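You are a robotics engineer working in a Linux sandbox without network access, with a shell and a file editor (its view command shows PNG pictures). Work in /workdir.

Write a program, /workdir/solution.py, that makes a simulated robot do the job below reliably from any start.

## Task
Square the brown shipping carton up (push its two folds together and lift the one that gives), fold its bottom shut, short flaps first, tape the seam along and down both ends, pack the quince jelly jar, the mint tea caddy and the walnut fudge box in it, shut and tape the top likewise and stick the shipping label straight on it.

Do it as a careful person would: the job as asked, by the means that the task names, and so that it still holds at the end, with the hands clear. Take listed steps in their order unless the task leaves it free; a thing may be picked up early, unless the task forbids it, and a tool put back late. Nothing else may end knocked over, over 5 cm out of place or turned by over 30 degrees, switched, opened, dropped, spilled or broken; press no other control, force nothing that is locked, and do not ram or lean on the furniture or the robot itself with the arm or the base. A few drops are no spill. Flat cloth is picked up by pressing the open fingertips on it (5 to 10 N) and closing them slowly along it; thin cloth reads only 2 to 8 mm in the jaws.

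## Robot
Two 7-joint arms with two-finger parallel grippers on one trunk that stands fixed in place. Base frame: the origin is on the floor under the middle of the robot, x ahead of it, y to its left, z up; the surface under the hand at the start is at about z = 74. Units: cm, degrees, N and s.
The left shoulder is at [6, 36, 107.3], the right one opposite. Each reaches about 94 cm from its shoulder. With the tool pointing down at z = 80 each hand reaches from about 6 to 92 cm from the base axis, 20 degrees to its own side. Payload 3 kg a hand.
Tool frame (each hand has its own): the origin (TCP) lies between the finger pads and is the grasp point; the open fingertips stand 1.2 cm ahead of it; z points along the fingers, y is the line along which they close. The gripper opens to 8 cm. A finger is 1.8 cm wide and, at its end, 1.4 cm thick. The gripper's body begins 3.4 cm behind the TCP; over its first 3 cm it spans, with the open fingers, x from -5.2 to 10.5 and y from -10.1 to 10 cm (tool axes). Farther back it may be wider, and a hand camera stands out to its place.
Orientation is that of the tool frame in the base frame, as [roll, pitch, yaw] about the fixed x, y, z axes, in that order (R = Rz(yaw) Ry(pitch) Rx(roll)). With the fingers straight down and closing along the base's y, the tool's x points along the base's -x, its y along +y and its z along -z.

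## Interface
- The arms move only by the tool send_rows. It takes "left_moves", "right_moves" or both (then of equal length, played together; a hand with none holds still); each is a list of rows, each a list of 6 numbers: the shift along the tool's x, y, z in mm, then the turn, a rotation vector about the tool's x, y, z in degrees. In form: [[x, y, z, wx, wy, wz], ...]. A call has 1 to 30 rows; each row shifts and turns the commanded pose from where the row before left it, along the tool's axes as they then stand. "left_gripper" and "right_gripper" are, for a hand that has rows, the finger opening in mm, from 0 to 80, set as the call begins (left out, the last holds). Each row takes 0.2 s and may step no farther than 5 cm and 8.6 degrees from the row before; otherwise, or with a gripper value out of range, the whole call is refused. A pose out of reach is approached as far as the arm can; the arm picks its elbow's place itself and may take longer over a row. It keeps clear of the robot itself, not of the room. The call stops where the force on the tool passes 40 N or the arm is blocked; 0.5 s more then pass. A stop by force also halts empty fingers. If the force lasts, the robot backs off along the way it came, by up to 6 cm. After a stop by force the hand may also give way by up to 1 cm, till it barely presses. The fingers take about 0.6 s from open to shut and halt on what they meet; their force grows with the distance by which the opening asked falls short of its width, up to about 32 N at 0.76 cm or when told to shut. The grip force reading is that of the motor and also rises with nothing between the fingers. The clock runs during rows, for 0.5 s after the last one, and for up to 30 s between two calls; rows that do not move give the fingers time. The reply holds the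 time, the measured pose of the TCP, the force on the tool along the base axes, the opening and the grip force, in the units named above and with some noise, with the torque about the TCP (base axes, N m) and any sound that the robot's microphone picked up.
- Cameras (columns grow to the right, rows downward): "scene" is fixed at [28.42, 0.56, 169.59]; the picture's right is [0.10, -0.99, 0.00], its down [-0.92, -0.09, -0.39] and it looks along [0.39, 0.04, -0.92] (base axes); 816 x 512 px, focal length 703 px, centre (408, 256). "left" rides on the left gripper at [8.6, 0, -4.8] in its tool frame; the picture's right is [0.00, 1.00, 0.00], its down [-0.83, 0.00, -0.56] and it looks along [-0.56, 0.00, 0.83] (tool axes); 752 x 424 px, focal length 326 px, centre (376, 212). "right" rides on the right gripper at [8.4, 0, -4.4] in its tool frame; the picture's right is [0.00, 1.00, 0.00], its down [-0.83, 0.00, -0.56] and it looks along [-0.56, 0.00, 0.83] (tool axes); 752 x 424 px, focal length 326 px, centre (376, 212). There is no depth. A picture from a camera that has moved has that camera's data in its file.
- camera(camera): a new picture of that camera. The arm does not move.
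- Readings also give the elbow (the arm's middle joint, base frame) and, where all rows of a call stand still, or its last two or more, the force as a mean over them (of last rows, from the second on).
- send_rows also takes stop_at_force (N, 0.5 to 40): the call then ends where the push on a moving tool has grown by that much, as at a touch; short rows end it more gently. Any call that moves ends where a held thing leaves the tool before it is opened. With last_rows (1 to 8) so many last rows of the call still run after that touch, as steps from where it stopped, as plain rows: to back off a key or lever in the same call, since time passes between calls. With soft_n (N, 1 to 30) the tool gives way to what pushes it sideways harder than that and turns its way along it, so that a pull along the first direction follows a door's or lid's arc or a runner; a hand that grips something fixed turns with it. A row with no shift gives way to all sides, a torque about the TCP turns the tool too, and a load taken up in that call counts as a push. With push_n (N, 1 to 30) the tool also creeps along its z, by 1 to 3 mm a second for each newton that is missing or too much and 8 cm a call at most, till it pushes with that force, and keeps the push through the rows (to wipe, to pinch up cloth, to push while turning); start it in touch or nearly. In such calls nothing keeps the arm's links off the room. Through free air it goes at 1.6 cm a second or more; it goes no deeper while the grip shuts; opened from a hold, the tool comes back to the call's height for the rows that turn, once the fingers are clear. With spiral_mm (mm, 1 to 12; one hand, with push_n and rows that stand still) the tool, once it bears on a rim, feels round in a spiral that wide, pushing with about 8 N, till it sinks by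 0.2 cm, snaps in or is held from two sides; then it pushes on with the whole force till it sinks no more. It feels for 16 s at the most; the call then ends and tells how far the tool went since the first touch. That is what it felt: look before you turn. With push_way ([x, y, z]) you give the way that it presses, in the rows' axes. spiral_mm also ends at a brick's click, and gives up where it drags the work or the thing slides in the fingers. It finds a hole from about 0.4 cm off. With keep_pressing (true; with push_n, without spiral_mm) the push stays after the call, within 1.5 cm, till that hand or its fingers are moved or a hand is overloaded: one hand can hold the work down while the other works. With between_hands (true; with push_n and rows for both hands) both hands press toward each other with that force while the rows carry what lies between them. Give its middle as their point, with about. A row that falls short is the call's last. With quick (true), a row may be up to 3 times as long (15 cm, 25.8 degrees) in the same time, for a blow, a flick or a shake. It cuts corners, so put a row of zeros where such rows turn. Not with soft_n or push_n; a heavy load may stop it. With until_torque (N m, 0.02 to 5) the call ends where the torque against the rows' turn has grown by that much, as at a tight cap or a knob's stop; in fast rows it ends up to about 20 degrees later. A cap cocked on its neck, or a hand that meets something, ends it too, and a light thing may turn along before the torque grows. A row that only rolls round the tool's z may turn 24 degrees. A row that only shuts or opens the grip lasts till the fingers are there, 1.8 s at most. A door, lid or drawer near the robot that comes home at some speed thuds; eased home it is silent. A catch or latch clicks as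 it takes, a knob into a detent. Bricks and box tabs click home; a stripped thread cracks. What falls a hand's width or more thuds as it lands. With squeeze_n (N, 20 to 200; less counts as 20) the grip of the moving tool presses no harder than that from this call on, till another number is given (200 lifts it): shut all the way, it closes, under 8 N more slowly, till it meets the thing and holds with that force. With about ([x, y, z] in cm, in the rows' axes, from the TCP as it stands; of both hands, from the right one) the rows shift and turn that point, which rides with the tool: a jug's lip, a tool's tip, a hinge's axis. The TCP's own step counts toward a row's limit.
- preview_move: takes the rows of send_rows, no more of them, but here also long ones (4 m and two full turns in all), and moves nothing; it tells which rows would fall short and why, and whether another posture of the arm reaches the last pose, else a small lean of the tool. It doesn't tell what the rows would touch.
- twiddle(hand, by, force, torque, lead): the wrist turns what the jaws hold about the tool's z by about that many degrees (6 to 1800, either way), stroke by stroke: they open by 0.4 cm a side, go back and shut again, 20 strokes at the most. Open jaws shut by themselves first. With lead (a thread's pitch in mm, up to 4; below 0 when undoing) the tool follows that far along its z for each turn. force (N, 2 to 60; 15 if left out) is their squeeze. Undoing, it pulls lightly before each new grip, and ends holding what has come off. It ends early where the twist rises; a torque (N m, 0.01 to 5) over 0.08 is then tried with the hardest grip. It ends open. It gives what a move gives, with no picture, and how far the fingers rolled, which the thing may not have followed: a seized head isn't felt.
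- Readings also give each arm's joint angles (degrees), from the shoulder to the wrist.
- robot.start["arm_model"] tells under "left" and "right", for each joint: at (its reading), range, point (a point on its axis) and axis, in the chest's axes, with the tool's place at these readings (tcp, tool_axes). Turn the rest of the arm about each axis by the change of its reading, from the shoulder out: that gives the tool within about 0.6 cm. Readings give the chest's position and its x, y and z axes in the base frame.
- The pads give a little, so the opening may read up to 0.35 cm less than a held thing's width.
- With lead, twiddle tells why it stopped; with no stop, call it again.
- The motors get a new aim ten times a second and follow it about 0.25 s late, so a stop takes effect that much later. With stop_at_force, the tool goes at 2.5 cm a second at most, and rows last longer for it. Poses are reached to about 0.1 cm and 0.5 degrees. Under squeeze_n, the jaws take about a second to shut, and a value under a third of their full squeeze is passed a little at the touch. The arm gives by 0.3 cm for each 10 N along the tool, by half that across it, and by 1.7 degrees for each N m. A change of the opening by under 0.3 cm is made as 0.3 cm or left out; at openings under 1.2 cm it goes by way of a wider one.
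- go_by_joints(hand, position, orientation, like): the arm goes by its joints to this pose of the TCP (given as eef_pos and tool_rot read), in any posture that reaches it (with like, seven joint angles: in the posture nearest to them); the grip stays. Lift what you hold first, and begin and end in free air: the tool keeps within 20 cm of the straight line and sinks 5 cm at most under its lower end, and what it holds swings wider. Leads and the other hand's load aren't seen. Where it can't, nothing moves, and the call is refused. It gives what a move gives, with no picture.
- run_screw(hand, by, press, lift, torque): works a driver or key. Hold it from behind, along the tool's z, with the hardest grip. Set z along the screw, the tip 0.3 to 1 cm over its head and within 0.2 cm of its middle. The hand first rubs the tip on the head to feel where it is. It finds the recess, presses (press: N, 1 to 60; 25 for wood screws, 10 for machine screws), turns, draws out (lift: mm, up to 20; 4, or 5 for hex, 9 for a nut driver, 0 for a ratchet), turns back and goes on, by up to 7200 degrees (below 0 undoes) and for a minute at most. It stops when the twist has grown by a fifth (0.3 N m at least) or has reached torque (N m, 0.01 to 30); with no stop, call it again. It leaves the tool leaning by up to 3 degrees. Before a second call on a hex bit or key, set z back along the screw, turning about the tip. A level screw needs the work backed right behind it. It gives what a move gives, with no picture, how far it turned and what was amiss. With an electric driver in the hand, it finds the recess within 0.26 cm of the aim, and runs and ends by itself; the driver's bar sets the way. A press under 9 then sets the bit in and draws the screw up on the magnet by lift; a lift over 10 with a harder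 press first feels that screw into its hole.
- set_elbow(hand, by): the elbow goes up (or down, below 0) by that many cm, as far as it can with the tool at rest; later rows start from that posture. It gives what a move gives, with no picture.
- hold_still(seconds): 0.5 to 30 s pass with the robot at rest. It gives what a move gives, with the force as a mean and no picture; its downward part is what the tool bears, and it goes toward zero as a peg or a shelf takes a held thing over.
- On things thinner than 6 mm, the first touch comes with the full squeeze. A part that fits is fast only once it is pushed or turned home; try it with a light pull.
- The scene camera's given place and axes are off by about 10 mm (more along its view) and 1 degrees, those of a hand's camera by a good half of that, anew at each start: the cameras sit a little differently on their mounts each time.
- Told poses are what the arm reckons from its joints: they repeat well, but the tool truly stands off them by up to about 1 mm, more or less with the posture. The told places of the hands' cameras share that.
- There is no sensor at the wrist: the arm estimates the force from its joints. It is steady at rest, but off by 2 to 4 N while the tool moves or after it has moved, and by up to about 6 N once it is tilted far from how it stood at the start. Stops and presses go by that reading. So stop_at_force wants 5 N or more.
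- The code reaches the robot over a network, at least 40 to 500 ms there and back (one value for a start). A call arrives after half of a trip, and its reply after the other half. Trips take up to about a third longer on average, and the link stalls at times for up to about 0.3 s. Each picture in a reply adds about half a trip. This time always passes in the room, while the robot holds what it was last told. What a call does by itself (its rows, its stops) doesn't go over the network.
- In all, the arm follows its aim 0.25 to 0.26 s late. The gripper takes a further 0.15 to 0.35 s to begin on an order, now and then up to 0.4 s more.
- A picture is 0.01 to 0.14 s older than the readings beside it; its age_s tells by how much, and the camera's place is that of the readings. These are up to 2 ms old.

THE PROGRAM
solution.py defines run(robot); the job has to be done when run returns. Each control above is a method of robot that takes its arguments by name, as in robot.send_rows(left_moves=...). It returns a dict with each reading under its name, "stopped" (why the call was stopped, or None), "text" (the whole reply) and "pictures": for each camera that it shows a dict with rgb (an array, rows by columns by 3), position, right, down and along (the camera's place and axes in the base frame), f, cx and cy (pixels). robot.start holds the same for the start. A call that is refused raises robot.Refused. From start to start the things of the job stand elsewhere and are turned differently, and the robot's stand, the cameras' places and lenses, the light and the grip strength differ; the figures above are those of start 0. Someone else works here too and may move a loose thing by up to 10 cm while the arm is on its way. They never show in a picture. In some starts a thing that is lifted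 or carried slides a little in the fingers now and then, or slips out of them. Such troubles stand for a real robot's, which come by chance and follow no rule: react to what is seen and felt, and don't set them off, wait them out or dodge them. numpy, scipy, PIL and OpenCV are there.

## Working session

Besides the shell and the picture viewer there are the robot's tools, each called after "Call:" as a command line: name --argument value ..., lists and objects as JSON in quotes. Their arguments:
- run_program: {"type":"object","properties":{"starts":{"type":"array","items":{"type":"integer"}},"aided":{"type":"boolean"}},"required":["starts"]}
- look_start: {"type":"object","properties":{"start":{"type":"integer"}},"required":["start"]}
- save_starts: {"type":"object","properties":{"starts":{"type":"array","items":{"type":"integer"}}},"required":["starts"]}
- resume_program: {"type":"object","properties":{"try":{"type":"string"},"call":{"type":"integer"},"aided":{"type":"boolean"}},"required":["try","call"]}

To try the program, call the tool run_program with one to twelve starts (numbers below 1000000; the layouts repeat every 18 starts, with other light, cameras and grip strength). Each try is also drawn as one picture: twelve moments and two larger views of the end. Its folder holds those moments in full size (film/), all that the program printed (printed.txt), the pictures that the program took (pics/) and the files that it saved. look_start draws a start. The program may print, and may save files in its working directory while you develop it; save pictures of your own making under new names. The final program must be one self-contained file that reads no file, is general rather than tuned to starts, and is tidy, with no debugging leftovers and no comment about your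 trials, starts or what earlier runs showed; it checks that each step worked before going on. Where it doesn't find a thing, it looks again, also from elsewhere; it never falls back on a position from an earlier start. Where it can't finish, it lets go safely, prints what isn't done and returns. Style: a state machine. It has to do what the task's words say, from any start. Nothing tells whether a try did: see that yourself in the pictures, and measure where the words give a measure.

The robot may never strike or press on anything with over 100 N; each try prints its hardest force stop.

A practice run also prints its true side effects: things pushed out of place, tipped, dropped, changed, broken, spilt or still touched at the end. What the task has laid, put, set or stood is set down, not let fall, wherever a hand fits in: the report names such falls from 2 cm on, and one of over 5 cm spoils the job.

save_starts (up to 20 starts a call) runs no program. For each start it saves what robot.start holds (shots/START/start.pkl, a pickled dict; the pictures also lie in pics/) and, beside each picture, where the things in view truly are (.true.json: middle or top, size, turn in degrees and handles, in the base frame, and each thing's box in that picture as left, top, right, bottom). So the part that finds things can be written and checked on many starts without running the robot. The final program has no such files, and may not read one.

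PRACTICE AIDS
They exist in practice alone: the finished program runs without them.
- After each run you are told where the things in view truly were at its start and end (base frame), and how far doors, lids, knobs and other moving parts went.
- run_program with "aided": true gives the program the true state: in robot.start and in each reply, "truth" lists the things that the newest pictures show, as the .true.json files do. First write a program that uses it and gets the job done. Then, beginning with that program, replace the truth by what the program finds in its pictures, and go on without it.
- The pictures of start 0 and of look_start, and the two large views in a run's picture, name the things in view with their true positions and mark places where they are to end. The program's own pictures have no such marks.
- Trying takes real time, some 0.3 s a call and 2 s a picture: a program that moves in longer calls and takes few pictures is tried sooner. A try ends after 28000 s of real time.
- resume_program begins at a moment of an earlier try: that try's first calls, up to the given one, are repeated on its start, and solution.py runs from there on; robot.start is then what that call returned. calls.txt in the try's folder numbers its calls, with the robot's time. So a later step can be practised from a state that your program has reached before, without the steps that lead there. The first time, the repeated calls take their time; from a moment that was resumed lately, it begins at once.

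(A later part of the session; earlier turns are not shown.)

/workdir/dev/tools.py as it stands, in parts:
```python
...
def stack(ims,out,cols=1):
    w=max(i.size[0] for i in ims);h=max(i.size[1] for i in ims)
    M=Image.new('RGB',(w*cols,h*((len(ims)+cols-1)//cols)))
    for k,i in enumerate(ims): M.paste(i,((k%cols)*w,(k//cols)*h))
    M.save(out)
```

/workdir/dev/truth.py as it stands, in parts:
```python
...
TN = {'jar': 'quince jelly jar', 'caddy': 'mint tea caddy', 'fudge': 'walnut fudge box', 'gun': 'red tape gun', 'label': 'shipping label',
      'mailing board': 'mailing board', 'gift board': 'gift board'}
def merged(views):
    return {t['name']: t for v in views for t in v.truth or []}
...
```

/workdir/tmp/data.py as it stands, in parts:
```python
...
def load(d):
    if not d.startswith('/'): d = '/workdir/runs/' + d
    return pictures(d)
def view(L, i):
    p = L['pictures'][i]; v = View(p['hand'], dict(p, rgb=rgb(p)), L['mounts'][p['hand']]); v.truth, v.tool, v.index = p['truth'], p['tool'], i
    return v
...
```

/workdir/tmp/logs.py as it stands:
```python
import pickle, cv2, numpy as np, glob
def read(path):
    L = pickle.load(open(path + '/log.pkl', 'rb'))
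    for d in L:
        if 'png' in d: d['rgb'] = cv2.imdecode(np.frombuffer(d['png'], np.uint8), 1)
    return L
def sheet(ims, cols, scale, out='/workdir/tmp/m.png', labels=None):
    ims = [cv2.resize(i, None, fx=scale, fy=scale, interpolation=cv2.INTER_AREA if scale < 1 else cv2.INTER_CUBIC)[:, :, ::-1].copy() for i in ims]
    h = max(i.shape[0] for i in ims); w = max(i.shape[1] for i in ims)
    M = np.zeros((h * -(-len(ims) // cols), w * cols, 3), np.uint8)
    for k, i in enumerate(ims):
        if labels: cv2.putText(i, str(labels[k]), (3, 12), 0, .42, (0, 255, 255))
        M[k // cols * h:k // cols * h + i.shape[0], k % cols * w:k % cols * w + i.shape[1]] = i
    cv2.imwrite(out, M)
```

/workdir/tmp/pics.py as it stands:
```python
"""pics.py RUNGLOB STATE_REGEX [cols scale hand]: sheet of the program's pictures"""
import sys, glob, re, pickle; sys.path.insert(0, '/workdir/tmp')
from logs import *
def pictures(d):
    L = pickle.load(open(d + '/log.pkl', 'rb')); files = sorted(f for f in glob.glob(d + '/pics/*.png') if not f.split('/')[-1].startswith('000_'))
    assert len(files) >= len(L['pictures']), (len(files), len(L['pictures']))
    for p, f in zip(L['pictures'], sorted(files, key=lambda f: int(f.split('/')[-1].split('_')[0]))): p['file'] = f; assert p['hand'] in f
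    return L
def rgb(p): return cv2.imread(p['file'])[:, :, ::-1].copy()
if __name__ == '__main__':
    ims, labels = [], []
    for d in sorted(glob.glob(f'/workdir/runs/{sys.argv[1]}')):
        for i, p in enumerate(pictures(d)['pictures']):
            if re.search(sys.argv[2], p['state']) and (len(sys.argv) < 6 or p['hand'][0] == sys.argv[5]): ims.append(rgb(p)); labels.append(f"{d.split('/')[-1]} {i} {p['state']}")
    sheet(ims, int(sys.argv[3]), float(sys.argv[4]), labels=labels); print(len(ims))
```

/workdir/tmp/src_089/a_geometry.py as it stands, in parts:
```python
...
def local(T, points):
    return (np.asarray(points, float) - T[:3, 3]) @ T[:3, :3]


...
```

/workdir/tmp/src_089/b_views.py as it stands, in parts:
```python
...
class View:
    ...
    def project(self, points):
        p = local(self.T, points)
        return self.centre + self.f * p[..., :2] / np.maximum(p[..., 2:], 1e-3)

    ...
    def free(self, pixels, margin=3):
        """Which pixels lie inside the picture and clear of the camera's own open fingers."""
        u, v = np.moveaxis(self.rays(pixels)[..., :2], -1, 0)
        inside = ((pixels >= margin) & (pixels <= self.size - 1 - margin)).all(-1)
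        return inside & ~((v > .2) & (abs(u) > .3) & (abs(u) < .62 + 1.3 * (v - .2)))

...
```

```bash
cd /workdir; grep -h "STOP" runs/07[28]_*/trace.txt runs/08[06]_*/trace.txt | grep -v "changed by" | cut -c1-260; grep -l "SETBACK" runs/07[28]_*/trace.txt runs/08[06]_*/trace.txt | while read f; do echo $f; grep SETBACK $f | cut -c1-160; done
```

```text
 #123 348s tape:1260  R 47.4,-1.3,110.5 F-1,4,-0 w2.21 q10,-4,12,141,106,77,25 e-33 STOP stopped in row 13 (right hand): the force on the tool passed its limit at 41 N (the readings are from after the stop); the commanded pose is now the m
 #169 459s tape:1260  R 47.3,-1.0,110.6 F0,4,-0 w2.21 q10,-4,11,141,107,77,25 e-33 STOP stopped in row 13 (right hand): the force on the tool passed its limit at 43 N (the readings are from after the stop); the commanded pose is now the m
 #215 567s tape:1260  R 46.8,-0.8,110.4 F-0,5,1 w2.21 q13,-5,10,142,108,76,23 e-33 STOP stopped in row 14 (right hand): the force on the tool passed its limit at 42 N (the readings are from after the stop); the commanded pose is now the m
 #261 677s tape:1260  R 46.6,-1.2,110.5 F-1,4,-0 w2.21 q14,-5,8,142,107,76,22 e-34 STOP stopped in row 14 (right hand): the force on the tool passed its limit at 42 N (the readings are from after the stop); the commanded pose is now the m
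 #307 786s tape:1260  R 46.4,-1.1,110.5 F-1,5,-0 w2.21 q15,-5,7,142,107,76,22 e-34 STOP stopped in row 15 (right hand): the force on the tool passed its limit at 42 N (the readings are from after the stop); the commanded pose is now the m
 #119 349s tape:1260  R 46.0,4.5,110.1 F-2,2,2 w2.23 q-5,-2,35,138,113,72,19 e-32 STOP stopped in row 15 (right hand): the force on the tool passed its limit at 44 N (the readings are from after the stop); the commanded pose is now the m
 #323 925s tape:1260  R 51.0,-4.0,103.1 F-7,2,2 w2.18 q28,7,-11,140,110,79,13 e-32 STOP stopped in row 15 (right hand): the force on the tool passed its limit at 41 N (the readings are from after the stop); the commanded pose is now the m
 #124 331s tape:1260  R 46.0,-11.6,110.1 F-0,2,-3 w2.20 q7,-9,-2,148,94,87,21 e-36 STOP stopped in row 15 (right hand): the force on the tool passed its limit at 42 N (the readings are from after the stop); the commanded pose is now the m
 #122 320s tape:1260  R 50.2,-4.7,110.0 F-2,0,-4 w2.25 q8,-3,9,141,108,76,18 e-34 STOP stopped in row 16 (right hand): the force on the tool passed its limit at 41 N (the readings are from after the stop); the commanded pose is now the m
 #227 628s pick_gift:1401  L 80.4,26.7,86.1 F-1,-0,1 w3.29/0 q9,51,-1,71,-5,59,-72 e32 STOP stopped in row 4 (left hand): the held thing left the tool; the commanded pose is now the measured one
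 #378 1104s smooth_label:1475  R 61.1,-14.2,85.8 F-1,-2,4 w2.96/0 q20,25,1,118,-1,37,22 e-29 STOP stopped in row 21 (right hand): the force on the tool passed its limit at 40 N (the readings are from after the stop); the commanded pose is now the m
 #67 172s bend:1153  L 65.7,4.5,91.9 F-2,2,3 w7.97/0 q14,29,12,104,25,42,-0 e29 R 62.5,-19.1,91.9 F2,-3,8 w7.99/0 q10,17,4,123,37,36,-10 e-33 STOP stopped in row 30 (right hand): the force on the tool passed its limit at 40 N (the readings are from after the s
 #31 73s square:1046  L 47.0,23.0,75.3 F-0,3,0 w1.40/0 q27,24,-7,147,14,10,99 e28 R 47.2,-15.7,75.3 F-1,-3,0 w1.38/0 q26,26,-0,142,-1,12,-62 e-27 STOP stopped in row 8 (right hand): the force on the tool passed its limit at 40 N (the readings are from after th
 #213 613s pick_gift:1402  L 54.5,29.9,88.4 F-1,2,1 w4.35/0 q10,10,-1,136,-18,39,-56 e34 STOP stopped in row 4 (left hand): the held thing left the tool; the commanded pose is now the measured one
 #220 581s put_gift:1414  L 72.0,23.9,100.3 F1,-0,-0 w1.06/0 q16,25,-7,94,3,61,-6 e31 thud STOP stopped in row 7 (left hand): the held thing left the tool; the commanded pose is now the measured one
 #362 1035s stick_label:1459  R 60.2,-8.8,90.0 F3,-0,3 w0.03/34 q11,20,21,128,-122,44,54 e-30 STOP stopped in row 21 (right hand): the force on the tool passed its limit at 40 N (the readings are from after the stop); the commanded pose is now the m
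 #363 1009s stick_label:1459  R 64.8,7.4,90.0 F-4,3,-2 w0.03/40 q26,42,24,96,-95,63,37 e-21 STOP stopped in row 22 (right hand): the force on the tool passed its limit at 40 N (the readings are from after the stop); the commanded pose is now the m
runs/072_start38/trace.txt
!! SETBACK tape the tape did not take hold on the far end
!! SETBACK tape the tape did not take hold on the far end
!! SETBACK tape the tape did not take hold on the far end
!! SETBACK tape the tape did not take hold on the far end
!! SETBACK tape a pose was out of reach
!! SETBACK return_gun a pose was out of reach
!! SETBACK return_gun a pose was out of reach
!! SETBACK return_gun a pose was out of reach
!! SETBACK return_gun a pose was out of reach
runs/072_start39/trace.txt
!! SETBACK tape stopped in row 13 (right hand): the force on the tool passed its limit at 41 N (the readings are from after the stop); the commanded pose is now
!! SETBACK tape stopped in row 13 (right hand): the force on the tool passed its limit at 43 N (the readings are from after the stop); the commanded pose is now
!! SETBACK tape stopped in row 14 (right hand): the force on the tool passed its limit at 42 N (the readings are from after the stop); the commanded pose is now
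!! SETBACK tape stopped in row 14 (right hand): the force on the tool passed its limit at 42 N (the readings are from after the stop); the commanded pose is now
!! SETBACK tape stopped in row 15 (right hand): the force on the tool passed its limit at 42 N (the readings are from after the stop); the commanded pose is now
runs/072_start40/trace.txt
!! SETBACK tape stopped in row 15 (right hand): the force on the tool passed its limit at 44 N (the readings are from after the stop); the commanded pose is now
runs/072_start42/trace.txt
!! SETBACK tape stopped in row 15 (right hand): the force on the tool passed its limit at 41 N (the readings are from after the stop); the commanded pose is now
runs/072_start43/trace.txt
!! SETBACK tape stopped in row 15 (right hand): the force on the tool passed its limit at 42 N (the readings are from after the stop); the commanded pose is now
runs/072_start47/trace.txt
!! SETBACK tape stopped in row 16 (right hand): the force on the tool passed its limit at 41 N (the readings are from after the stop); the commanded pose is now
runs/072_start48/trace.txt
!! SETBACK pick_gift the fingers missed the caddy
runs/072_start49/trace.txt
!! SETBACK pick_gift the fingers missed the caddy
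runs/078_start54/trace.txt
!! SETBACK align_gun the gun does not sit straight in the fingers
runs/078_start55/trace.txt
!! SETBACK take_label a motion was refused (it found no way there; nothing moved)
runs/078_start59/trace.txt
!! SETBACK pick_gift stopped in row 4 (left hand): the held thing left the tool; the commanded pose is now the measured one
runs/078_start61/trace.txt
!! SETBACK smooth_label stopped in row 21 (right hand): the force on the tool passed its limit at 40 N (the readings are from after the stop); the commanded pos
runs/080_start67/trace.txt
!! SETBACK fold_short_flaps stopped in row 30 (right hand): the force on the tool passed its limit at 40 N (the readings are from after the stop); the commanded
runs/080_start68/trace.txt
!! SETBACK pick_gift the fingers missed the caddy
runs/080_start71/trace.txt
!! SETBACK take_gun the gun is not where it can be seen
!! SETBACK take_gun the gun is not where it can be seen
!! SETBACK take_gun the gun is not where it can be seen
!! SETBACK take_gun the gun is not where it can be seen
!! SETBACK take_gun the gun is not where it can be seen
!! SETBACK take_gun the gun is not where it can be seen
!! SETBACK take_gun the gun is not where it can be seen
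runs/080_start76/trace.txt
!! SETBACK square stopped in row 8 (right hand): the force on the tool passed its limit at 40 N (the readings are from after the stop); the commanded pose is no
!! SETBACK pick_gift stopped in row 4 (left hand): the held thing left the tool; the commanded pose is now the measured one
runs/086_start1007/trace.txt
!! SETBACK put_gift stopped in row 7 (left hand): the held thing left the tool; the commanded pose is now the measured one
!! SETBACK pick_gift the caddy is not where it can be seen
!! SETBACK pick_gift the caddy is not where it can be seen
!! SETBACK pick_gift the caddy is not where it can be seen
!! SETBACK pick_gift the caddy is not where it can be seen
!! SETBACK pick_gift the caddy is not where it can be seen
!! SETBACK pick_gift the caddy is not where it can be seen
runs/086_start1010/trace.txt
!! SETBACK stick_label stopped in row 21 (right hand): the force on the tool passed its limit at 40 N (the readings are from after the stop); the commanded pose
runs/086_start71/trace.txt
!! SETBACK stick_label stopped in row 22 (right hand): the force on the tool passed its limit at 40 N (the readings are from after the stop); the commanded pose
```

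```bash
cd /workdir; cat tmp/data.py; sed -n '/after call 21[0-9]/,$p' runs/086_start1007/trace.txt | cut -c1-200 | head -50; ls runs/086_start1007; ls runs/086_start1007/pics | tail -95 | head -30; cat tmp/fk.py
```

```text
import sys, time, glob, os; sys.path.insert(0, '/workdir/tmp')
from pics import *
for f in sorted(glob.glob('/workdir/src/[a-f]*.py')): exec(compile(open(f).read(), f, 'exec'))
exec(open('/workdir/dev/truth.py').read())
RUNS = sorted(glob.glob('/workdir/runs/067_start*') + glob.glob('/workdir/runs/069_start*'))
def load(d):
    if not d.startswith('/'): d = '/workdir/runs/' + d
    return pictures(d)
def view(L, i):
    p = L['pictures'][i]; v = View(p['hand'], dict(p, rgb=rgb(p)), L['mounts'][p['hand']]); v.truth, v.tool, v.index = p['truth'], p['tool'], i
    return v
def carton_of(d):
    if d is None: return None
    c = Carton([0, 0], 0, True); vars(c).update(copy.deepcopy(d)); return c
def overlay(v, model, colour=(0, 255, 255), im=None):
    im = np.uint8(255 * (v.rgb / 255) ** .7) if im is None else im
    F = model.frames(); parts, pts, tan = model.edges(F, v.T[:3, 3])
    for u in np.int32(np.round(v.project(in_base(F, parts, pts)))):
        if 0 <= u[0] < 752 and 0 <= u[1] < 424: im[u[1], u[0]] = colour
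    return im
def edge_image(v):
    im = np.uint8(255 * (v.rgb / 255) ** .7); im[v.gaps.min(0) == 0] = (255, 255, 255); return im
== pick_gift 0 after call 210
 #211 564s look:953  L 71.2,37.2,92.0 F0,-3,0 w8.02/0 q9,28,-12,103,7,50,-17 e34 
   > caddy 71.1,37.1,74.0 y0.0 sh0.97 col0.99  TRUE 71.1,37.0 y-11.0 t0
 #213 565s pick_gift:1401  L 71.1,37.0,86.6 F-1,-2,1 w6.80/0 q9,33,-10,104,8,44,-17 e34 
 #214 568s pick_gift:1402  L 71.2,37.0,82.0 F1,-2,2 w6.80/0 q8,38,-9,103,9,39,-18 e34 
 #215 570s pick_gift:1404  L 71.1,37.0,82.0 F1,-2,3 w5.17/20 q8,38,-9,103,9,39,-18 e34 
 #216 573s pick_gift:1407  L 71.1,37.0,100.3 F1,-4,-1 w5.17/20 q9,22,-11,100,5,59,-15 e35 
== put_gift 0 after call 216
 #217 576s look:953  R 59.8,-6.3,109.0 F0,-2,-0 w8.02/0 q16,9,14,105,-0,63,-32 e-31 
   > carton ST 68.5,9.0 y-19.8 s93 -0,-69,1,-70/90,90,90,90 sh0.78 t0  TRUE ST 68.6,9.1 y-19.8 s93 0,-70,0,-73/90,90,90,90
 #219 579s put_gift:1413  R 51.9,-34.0,112.9 F-0,-0,-0 w8.02/0 q1,-17,1,129,1,69,2 e-36 
 #220 581s put_gift:1414  L 72.0,23.9,100.3 F1,-0,-0 w1.06/0 q16,25,-7,94,3,61,-6 e31 thud STOP stopped in row 7 (left hand): the held thing left the tool; the commanded pose is now the measured one
!! SETBACK put_gift stopped in row 7 (left hand): the held thing left the tool; the commanded pose is now the measured one
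== recover 0 after call 220
 #221 582s recover:1497  L 72.0,23.9,100.3 F0,-0,-0 w0.00/16 q16,25,-7,94,3,61,-6 e31 R 52.0,-34.1,112.9 F-1,-0,-0 w8.02/0 q1,-17,1,129,1,69,2 e-36 
 #222 585s recover:1504  L 72.0,23.9,100.3 F0,-0,-0 w3.00/0 q16,25,-7,94,3,61,-6 e31 
 #223 587s recover:1507  L 72.1,23.9,110.0 F1,-1,-1 w3.00/0 q16,22,-7,85,2,74,-6 e32 
 #224 588s recover:1504  R 52.0,-34.1,112.9 F-0,-0,-1 w8.02/0 q1,-17,1,129,1,69,2 e-36 
 #225 590s recover:1507  R 52.0,-34.1,114.4 F-1,-2,-2 w8.02/0 q1,-18,1,127,1,71,2 e-36 
 #226 592s recover:1508  L 52.2,33.9,113.0 F0,-1,-0 w8.02/0 q13,-17,-9,128,-3,69,5 e38 R 52.0,-34.0,113.0 F-0,-1,-2 w8.02/0 q1,-17,1,128,1,69,2 e-36 
== pick_gift 1 after call 226
 #227 596s look:953  L 70.9,37.2,92.1 F-0,-2,-1 w8.02/0 q8,27,-10,104,6,49,-16 e34 
   > caddy None sh0.28 col0.95  TRUE 79.9,51.1 y84.0 t89
 #229 598s look:953  L 64.1,42.0,107.3 F0,-3,1 w8.02/0 q6,12,-10,101,-6,77,-38 e36 
   > caddy None sh0.19 col0.61  TRUE 79.9,51.1 y84.0 t89
 #231 600s look:953  L 58.8,41.2,105.9 F-1,-2,-0 w8.02/0 q6,0,-11,120,-2,64,-23 e37 
   > caddy None sh0.13 col0.71  TRUE 79.9,51.1 y84.0 t89
 #233 603s look:953  L 69.6,40.5,103.0 F0,-2,2 w8.02/0 q10,22,-10,95,-14,71,-62 e34 
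   > caddy None sh0.15 col0.48  TRUE 79.9,51.1 y84.0 t89
!! SETBACK pick_gift the caddy is not where it can be seen
== recover 1 after call 234
 #235 605s recover:1497  L 69.6,40.5,103.0 F1,-2,2 w8.02/0 q10,22,-10,95,-14,71,-62 e34 R 52.0,-34.0,113.0 F0,-1,-1 w8.02/0 q1,-17,2,128,1,69,2 e-36 
 #236 607s recover:1504  L 69.6,40.5,103.0 F0,-2,2 w8.02/0 q10,22,-10,95,-14,71,-62 e34 
 #237 608s recover:1507  L 69.8,40.1,110.0 F-0,-2,-0 w8.02/0 q10,20,-10,87,-14,80,-64 e34 
 #238 610s recover:1504  R 52.0,-34.0,113.0 F0,-2,-1 w8.02/0 q1,-17,2,128,1,69,2 e-36 
 #239 611s recover:1507  R 52.0,-34.0,114.5 F-1,-1,-1 w8.02/0 q1,-18,1,127,1,71,2 e-36 
 #240 614s recover:1508  L 52.1,34.0,113.0 F2,-2,0 w8.02/0 q11,-18,-8,129,-2,69,4 e38 R 52.0,-34.0,113.0 F0,-1,-0 w8.02/0 q1,-17,2,129,0,69,2 e-36 
== pick_gift 2 after call 240
 #241 616s look:953  L 71.0,37.1,92.0 F-1,-2,0 w8.02/0 q7,28,-9,104,5,50,-15 e35 
   > caddy None sh0.25 col0.98  TRUE 79.9,51.1 y84.0 t89
 #243 619s look:953  L 64.1,42.1,107.4 F1,-3,1 w8.02/0 q5,12,-9,101,-6,77,-38 e36 
   > caddy None sh0.18 col0.59  TRUE 79.9,51.1 y84.0 t89
 #245 621s look:953  L 58.7,41.2,105.9 F1,-1,1 w8.02/0 q5,0,-10,120,-2,65,-23 e37 
   > caddy None sh0.16 col0.70  TRUE 79.9,51.1 y84.0 t89
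 #247 624s look:953  L 69.7,40.5,103.0 F-2,-1,-1 w8.02/0 q6,22,-6,95,-15,71,-62 e35 
   > caddy None sh0.17 col0.51  TRUE 79.9,51.1 y84.0 t89
!! SETBACK pick_gift the caddy is not where it can be seen
== recover 2 after call 248
 #249 626s recover:1497  L 69.7,40.5,103.0 F-1,-2,-1 w8.02/0 q6,22,-6,95,-15,71,-61 e35 R 52.0,-34.0,113.0 F0,-2,-2 w8.02/0 q1,-17,2,129,0,69,2 e-36 
 #250 628s recover:1504  L 69.7,40.5,103.0 F-2,-2,-1 w8.02/0 q6,22,-6,95,-15,71,-61 e35 
calls.txt
film
film.png
log.pkl
pics
printed.txt
solution.py
trace.txt
106_left.png
107_right.json
107_right.png
118_left.json
118_left.png
119_right.json
119_right.png
123_right.json
123_right.png
130_right.json
130_right.png
131_right.json
131_right.png
133_left.json
133_left.png
173_right.json
173_right.png
183_left.json
183_left.png
184_right.json
184_right.png
195_left.json
195_left.png
196_right.json
196_right.png
209_left.json
209_left.png
210_right.json
210_right.png
222_left.json
exec(open('/workdir/tmp/data.py').read())
import pickle
S = pickle.load(open(sorted(glob.glob('/workdir/shots/*/start.pkl'))[0], 'rb')); AM = S['arm_model']; CH = np.array(S['chest position'])
for m in AM.values():
    if isinstance(m, dict) and 'at' in m: m['joints'] = [dict(at=a, point=p, axis=x) for a, p, x in zip(m['at'], m['point'], m['axis'])]
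def links(hand, q):
    m = AM[hand]; J = m['joints'] if 'joints' in m else m; T = pose(CH); out = []
    for j, a in zip(J, q):
        p, R = np.array(j['point']), turn(unit(j['axis']), a - j['at']); T = T @ pose(p - R @ p, R); out.append(T)
    return out, out[-1] @ pose(m['tcp'], np.array(m['tool_axes']).T)
def meet(a, b):
    p, u, q, v = map(np.array, (a['point'], a['axis'], b['point'], b['axis'])); t = np.linalg.lstsq(np.c_[u, -v], q - p, rcond=None)[0]
    return p + t[0] * u
def balls(hand, q, gun=False):
    J = AM[hand]['joints']; Ts, tool = links(hand, q); W = meet(J[4], J[5]); E = np.array(J[3]['point'])
    f = unit(J[4]['axis']); f = f * np.sign(f @ (W - E)); s = unit(J[5]['axis']); s = s * np.sign(-s[1]); out = {}
    seg = lambda a, b, r: np.array([[*(a + (b - a) * k), r] for k in np.linspace(0, 1, 8)])
    def put(name, T, *segs): B = np.vstack(segs); B[:, :3] = apply(T, B[:, :3]); out[name] = B
    put('fore', Ts[4], seg(W - 34 * f, W - 21 * f, 5.5), seg(W - 20 * f + 4 * s, W - 10 * f + 8.5 * s, 3), seg(W - 10 * f + 8.5 * s, W + 9.5 * s, 3.3), seg(W, W + 7.5 * s, 5.3))
    V = meet(J[6], J[5]); d = unit(np.array(AM[hand]['tcp']) - V)
    put('wrist', Ts[5], seg(W, V, 4.7), seg(V - 3.5 * d, V + 8 * d, 4.6))
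    put('hand', tool, seg(np.array([0, -8, -6.]), np.array([0, 8, -6.]), 2.5), seg(np.array([0, -7.5, -8.5]), np.array([0, 7.5, -8.5]), 2.8), seg(np.array([3, 0, -7.]), np.array([8.5, 0, -6.5]), 2.6))
    if gun: put('gun', tool, *[seg(np.array([-6.9 + 4.5 * cos(a), 2.65 + 4.5 * sin(a), -1.4]), np.array([-6.9 + 4.5 * cos(a), 2.65 + 4.5 * sin(a), 1.6]), 1) for a in range(0, 360, 30)], seg(np.zeros(3), np.array([11, 0, 0.]), 1.5))
    return out
def gap(A, B):
    return min(((np.linalg.norm(a[:, None, :3] - b[:, :3], axis=2) - a[:, 3:] - b[:, 3]).min(), m, n) for m, a in A.items() for n, b in B.items())
if __name__ == '__main__':
    worst = {}
    for d in sum((sorted(glob.glob('/workdir/runs/' + g)) for g in sys.argv[1:]), []):
        if not os.path.exists(d + '/trace.txt'): continue
        q = {}; src = open(d + '/solution.py').read().split('\n')
        for l in open(d + '/trace.txt'):
            m = re.match(r' #(\d+) \d+s (\w+):(\d+)', l)
            if not m: continue
            for h, a in re.findall(r'([LR]) \S+ F\S+ w\S+ q(\S+)', l): q[h] = np.array(a.split(','), float)
            if len(q) < 2: continue
            g = gap(balls('left', q['L']), balls('right', q['R'], m[2] == 'tape'))
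            worst.setdefault((m[2], src[int(m[3]) - 1].strip()[:70]), []).append((round(g[0], 1), *g[1:], d[-2:], m[1]))
    for k, v in sorted(worst.items(), key=lambda kv: min(kv[1]))[:16]: print(*k, '|', *min(v), '| med %.1f' % np.median([x[0] for x in v]))
```

```bash
cd /workdir; cat tmp/pics.py; cat > tmp/t1.py <<'EOF'
exec(open('/workdir/tmp/data.py').read())
L = load('086_start1007')
idx = [i for i, p in enumerate(L['pictures']) if 226 < p['call'] < 236]
print(idx)
ims = [view(L, i).rgb for i in idx[:4]]
im = np.vstack([np.hstack(ims[:2]), np.hstack(ims[2:4])])
cv2.imwrite('/workdir/tmp/m.png', im[..., ::-1])
for t in view(L, idx[1]).truth:
    if 'caddy' in t['name'] or 'jar' in t['name'] or 'board' in t['name'] or 'fudge' in t['name']: print(t)
EOF
python3 tmp/t1.py
```

```text
"""pics.py RUNGLOB STATE_REGEX [cols scale hand]: sheet of the program's pictures"""
import sys, glob, re, pickle; sys.path.insert(0, '/workdir/tmp')
from logs import *
def pictures(d):
    L = pickle.load(open(d + '/log.pkl', 'rb')); files = sorted(f for f in glob.glob(d + '/pics/*.png') if not f.split('/')[-1].startswith('000_'))
    assert len(files) >= len(L['pictures']), (len(files), len(L['pictures']))
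    for p, f in zip(L['pictures'], sorted(files, key=lambda f: int(f.split('/')[-1].split('_')[0]))): p['file'] = f; assert p['hand'] in f
    return L
def rgb(p): return cv2.imread(p['file'])[:, :, ::-1].copy()
if __name__ == '__main__':
    ims, labels = [], []
    for d in sorted(glob.glob(f'/workdir/runs/{sys.argv[1]}')):
        for i, p in enumerate(pictures(d)['pictures']):
            if re.search(sys.argv[2], p['state']) and (len(sys.argv) < 6 or p['hand'][0] == sys.argv[5]): ims.append(rgb(p)); labels.append(f"{d.split('/')[-1]} {i} {p['state']}")
    sheet(ims, int(sys.argv[3]), float(sys.argv[4]), labels=labels); print(len(ims))
[42, 43, 44, 45]
{'name': 'quince jelly jar', 'centre': [69.9, 12.8, 77.9], 'size': [5.4, 5.4, 7.1], 'yaw': 70.0, 'tilt': 0, 'foot_top_z': [74.4, 81.5]}
{'name': 'mint tea caddy', 'centre': [79.9, 51.1, 76.6], 'size': [5.2, 5.2, 7.5], 'yaw': 174.0, 'tilt': 89, 'foot_top_z': [72.9, 80.3]}
{'name': 'walnut fudge box', 'centre': [61.8, 38.8, 77.2], 'size': [7.5, 4.6, 4.0], 'yaw': 79.0, 'tilt': 0, 'foot_top_z': [75.2, 79.2]}
{'name': 'gift board', 'centre': [71.1, 37.0, 74.6], 'size': [10.0, 29.0, 1.2], 'yaw': 79.0, 'tilt': 0, 'foot_top_z': [74.0, 75.2]}
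```

View /workdir/tmp/m.png

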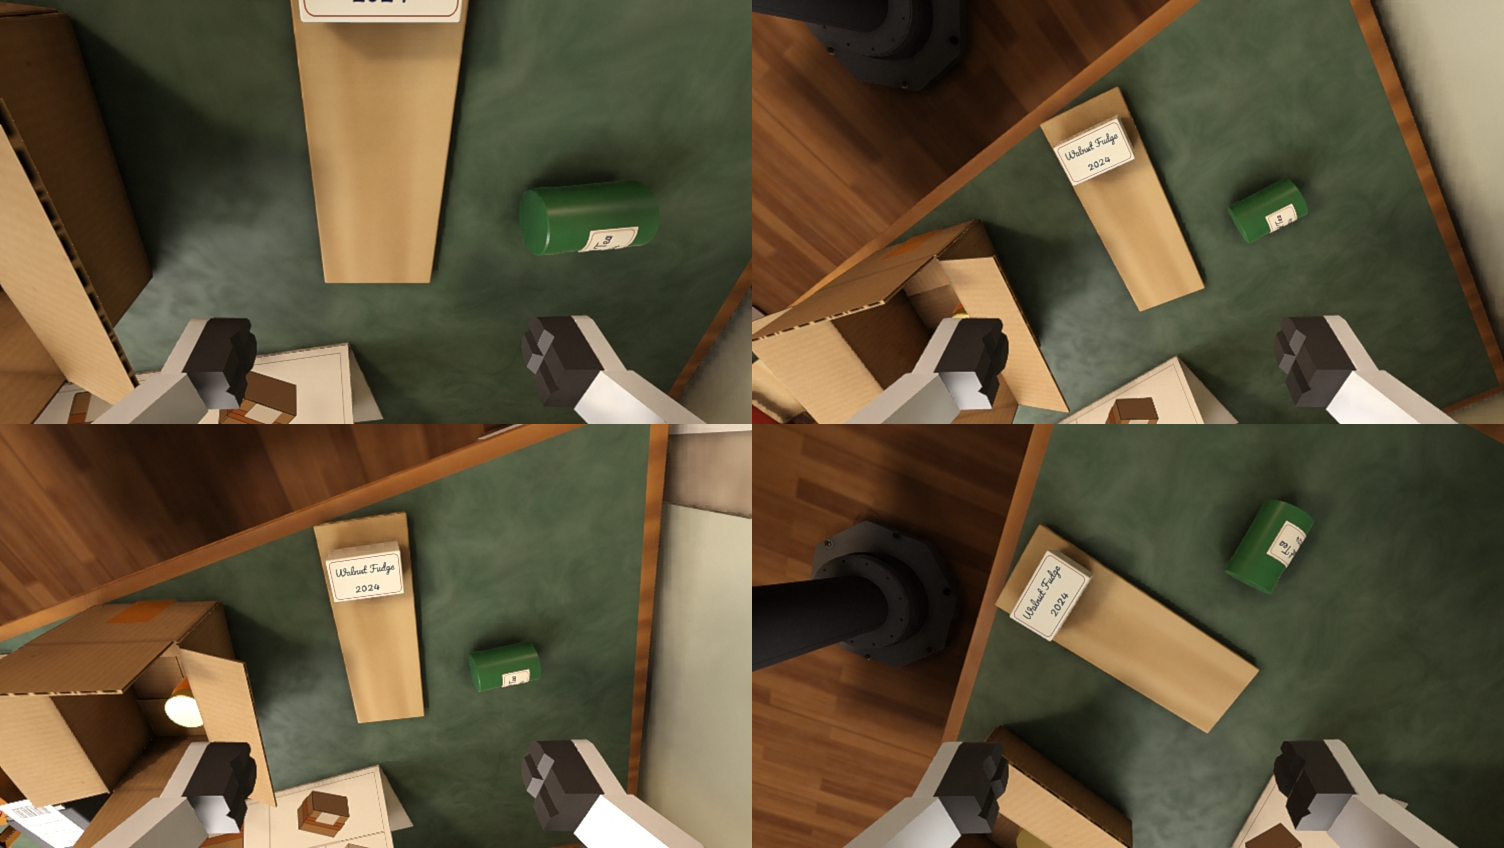

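```bash
cd /workdir; cat > tmp/t2.py <<'EOF'
exec(open('/workdir/tmp/data.py').read())
ims = []
for run in ('086_start1007', '086_start1010', '086_start1013', '086_start1023'):
    L = load(run)
    for i in (4, 6):
        v = view(L, i); M = merged([v])
        for n in ('jar', 'caddy', 'fudge'):
            if TN[n] in M:
                u = np.int32(v.project(np.array(M[TN[n]]['centre'], float)))
                pad = cv2.copyMakeBorder(v.rgb, 60, 60, 60, 60, 0)
                ims.append(cv2.resize(pad[u[1] + 10:u[1] + 110, u[0] + 10:u[0] + 110], (250, 250), interpolation=cv2.INTER_CUBIC))
    print(run, [(n, merged([view(L, 6)])[TN[n]]['centre']) for n in ('jar', 'caddy', 'fudge', 'gift board')])
ims = ims[:24] + [0 * ims[0]] * (24 - len(ims))
cv2.imwrite('/workdir/tmp/m.png', np.vstack([np.hstack(ims[k:k + 6]) for k in range(0, 24, 6)])[..., ::-1])
import json
out = []
for d in sorted(glob.glob('/workdir/shots/*'))[:40]:
    T = {}
    for f in glob.glob(d + '/**/*.true.json', recursive=True):
        j = json.load(open(f)); T.update({t['name']: t for t in (j if isinstance(j, list) else j.get('things', j.get('truth')))})
    if all(TN[n] in T for n in ('jar', 'caddy', 'fudge', 'gift board')): out.append((int(d.split('/')[-1]) % 18, *[tuple(np.round(T[TN[n]]['centre'][:2])) for n in ('jar', 'caddy', 'fudge', 'gift board')], T['gift board']['yaw']))
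for o in sorted(set(out))[::2]: print(str(o).replace('np.float64', ''))
EOF
python3 tmp/t2.py
```

```text
086_start1007 [('jar', [80.4, 35.1, 78.7]), ('caddy', [71.1, 37.0, 78.9]), ('fudge', [61.8, 38.8, 77.2]), ('gift board', [71.1, 37.0, 74.6])]
086_start1010 [('jar', [80.8, 21.1, 78.7]), ('caddy', [71.9, 24.6, 78.9]), ('fudge', [63.1, 28.0, 77.2]), ('gift board', [71.9, 24.6, 74.6])]
086_start1013 [('jar', [61.9, 22.7, 78.7]), ('caddy', [71.3, 23.9, 78.9]), ('fudge', [80.7, 25.1, 77.2]), ('gift board', [71.3, 23.9, 74.6])]
086_start1023 [('jar', [61.5, 26.1, 78.7]), ('caddy', [70.7, 23.8, 78.9]), ('fudge', [79.9, 21.5, 77.2]), ('gift board', [70.7, 23.8, 74.6])]
(0, ((82.0), (33.0)), ((72.0), (34.0)), ((63.0), (36.0)), ((72.0), (34.0)), 83.0)
(2, ((81.0), (21.0)), ((72.0), (25.0)), ((63.0), (28.0)), ((72.0), (25.0)), 69.0)
(4, ((54.0), (30.0)), ((64.0), (31.0)), ((73.0), (33.0)), ((64.0), (31.0)), -80.0)
(7, ((56.0), (24.0)), ((64.0), (20.0)), ((73.0), (16.0)), ((64.0), (20.0)), -115.0)
(9, ((54.0), (35.0)), ((64.0), (33.0)), ((73.0), (32.0)), ((64.0), (33.0)), -98.0)
(11, ((59.0), (27.0)), ((69.0), (25.0)), ((78.0), (23.0)), ((69.0), (25.0)), -101.0)
(13, ((77.0), (20.0)), ((68.0), (23.0)), ((59.0), (25.0)), ((68.0), (23.0)), 76.0)
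(15, ((62.0), (26.0)), ((71.0), (24.0)), ((80.0), (22.0)), ((71.0), (24.0)), -104.0)
(17, ((80.0), (35.0)), ((71.0), (37.0)), ((62.0), (39.0)), ((71.0), (37.0)), 79.0)
```

View /workdir/tmp/m.png

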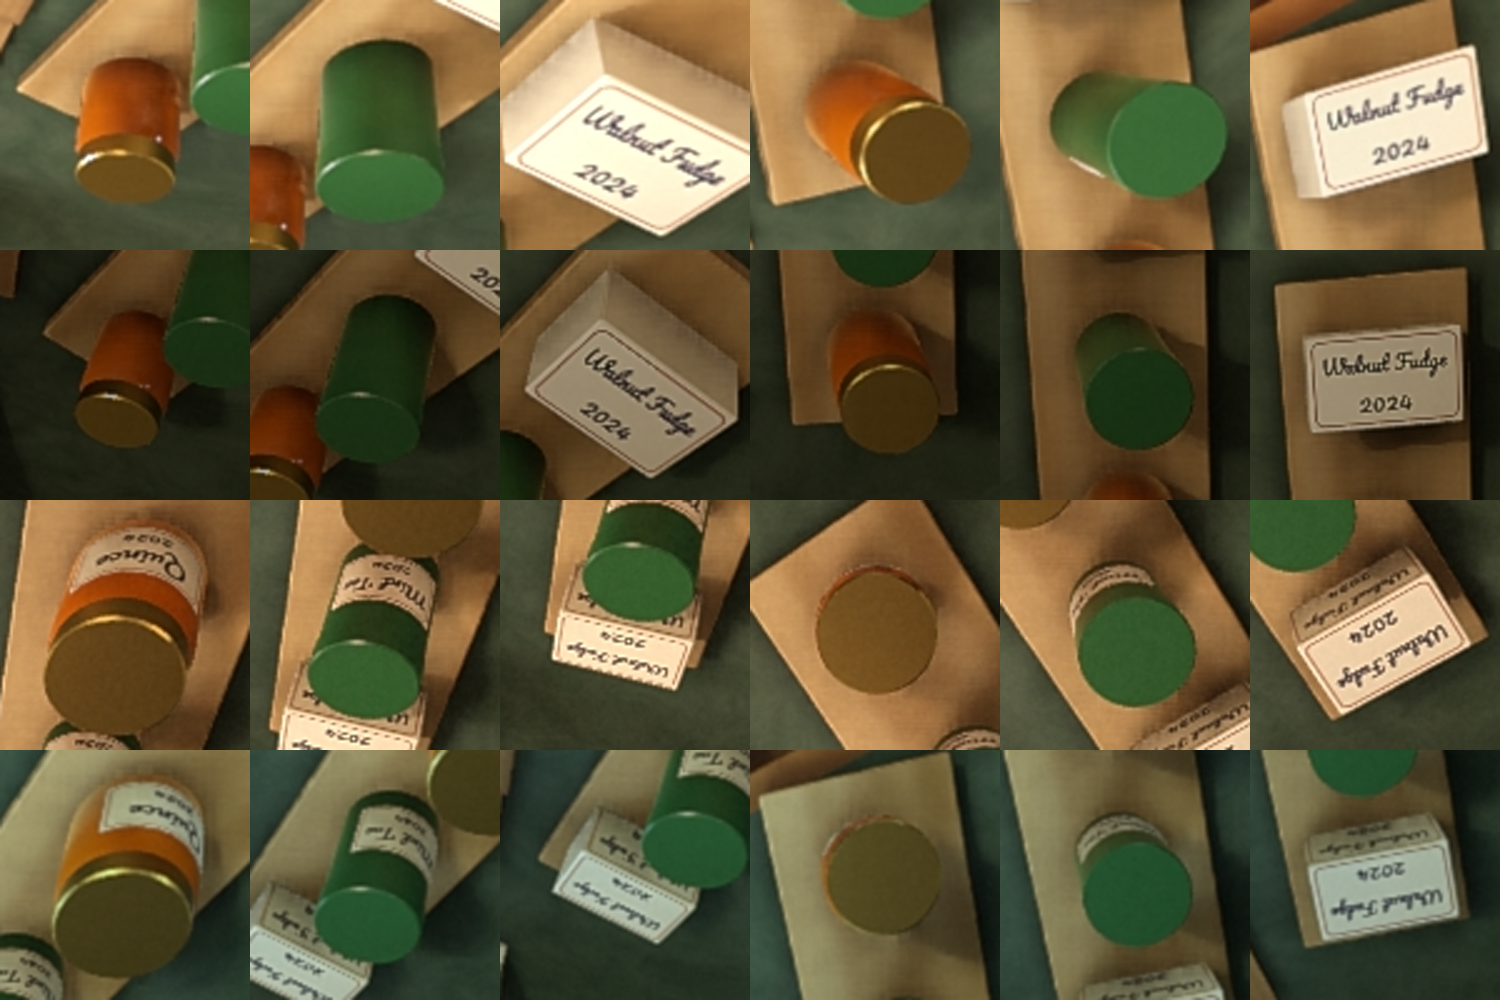

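```bash
cd /workdir; cat > tmp/t3.py <<'EOF'
exec(open('/workdir/tmp/data.py').read())
ims = []
for run in sorted(glob.glob('/workdir/runs/078_start*') + glob.glob('/workdir/runs/080_start*'))[:18]:
    L = load(run); st = [s for n, s in L['saves'].values() if s['things']][0]; B = st['things']['gift board']
    xs, ys = np.meshgrid(np.arange(110, 40, -.25), np.arange(90, 10, -.25), indexing='ij')
    P = np.stack([xs, ys, 0 * xs + 74], -1); im = np.zeros(P.shape, np.uint8)
    for i in (4, 2, 0, 6):
        v = view(L, i); u = v.project(P); ok = v.free(u.reshape(-1, 2)).reshape(xs.shape) & (local(v.T, P)[..., 2] > 1)
        im[ok] = cv2.remap(v.rgb, np.float32(u), None, cv2.INTER_LINEAR)[ok]
    im = np.uint8(255 * (im / 255) ** .7); p = B[:2, 3] + [0, 17]
    cv2.circle(im, (int((90 - p[1]) * 4), int((110 - p[0]) * 4)), 10, (255, 0, 0), 2); cv2.putText(im, run[-2:] + ' e%.0f' % st['edge'], (5, 20), 0, .6, (255, 255, 0), 2)
    ims.append(cv2.resize(im, None, fx=.8, fy=.8, interpolation=cv2.INTER_AREA))
cv2.imwrite('/workdir/tmp/m.png', np.vstack([np.hstack(ims[k:k + 6]) for k in range(0, 18, 6)])[..., ::-1])
EOF
OMP_NUM_THREADS=1 python3 tmp/t3.py
```

```text
(no output)
```

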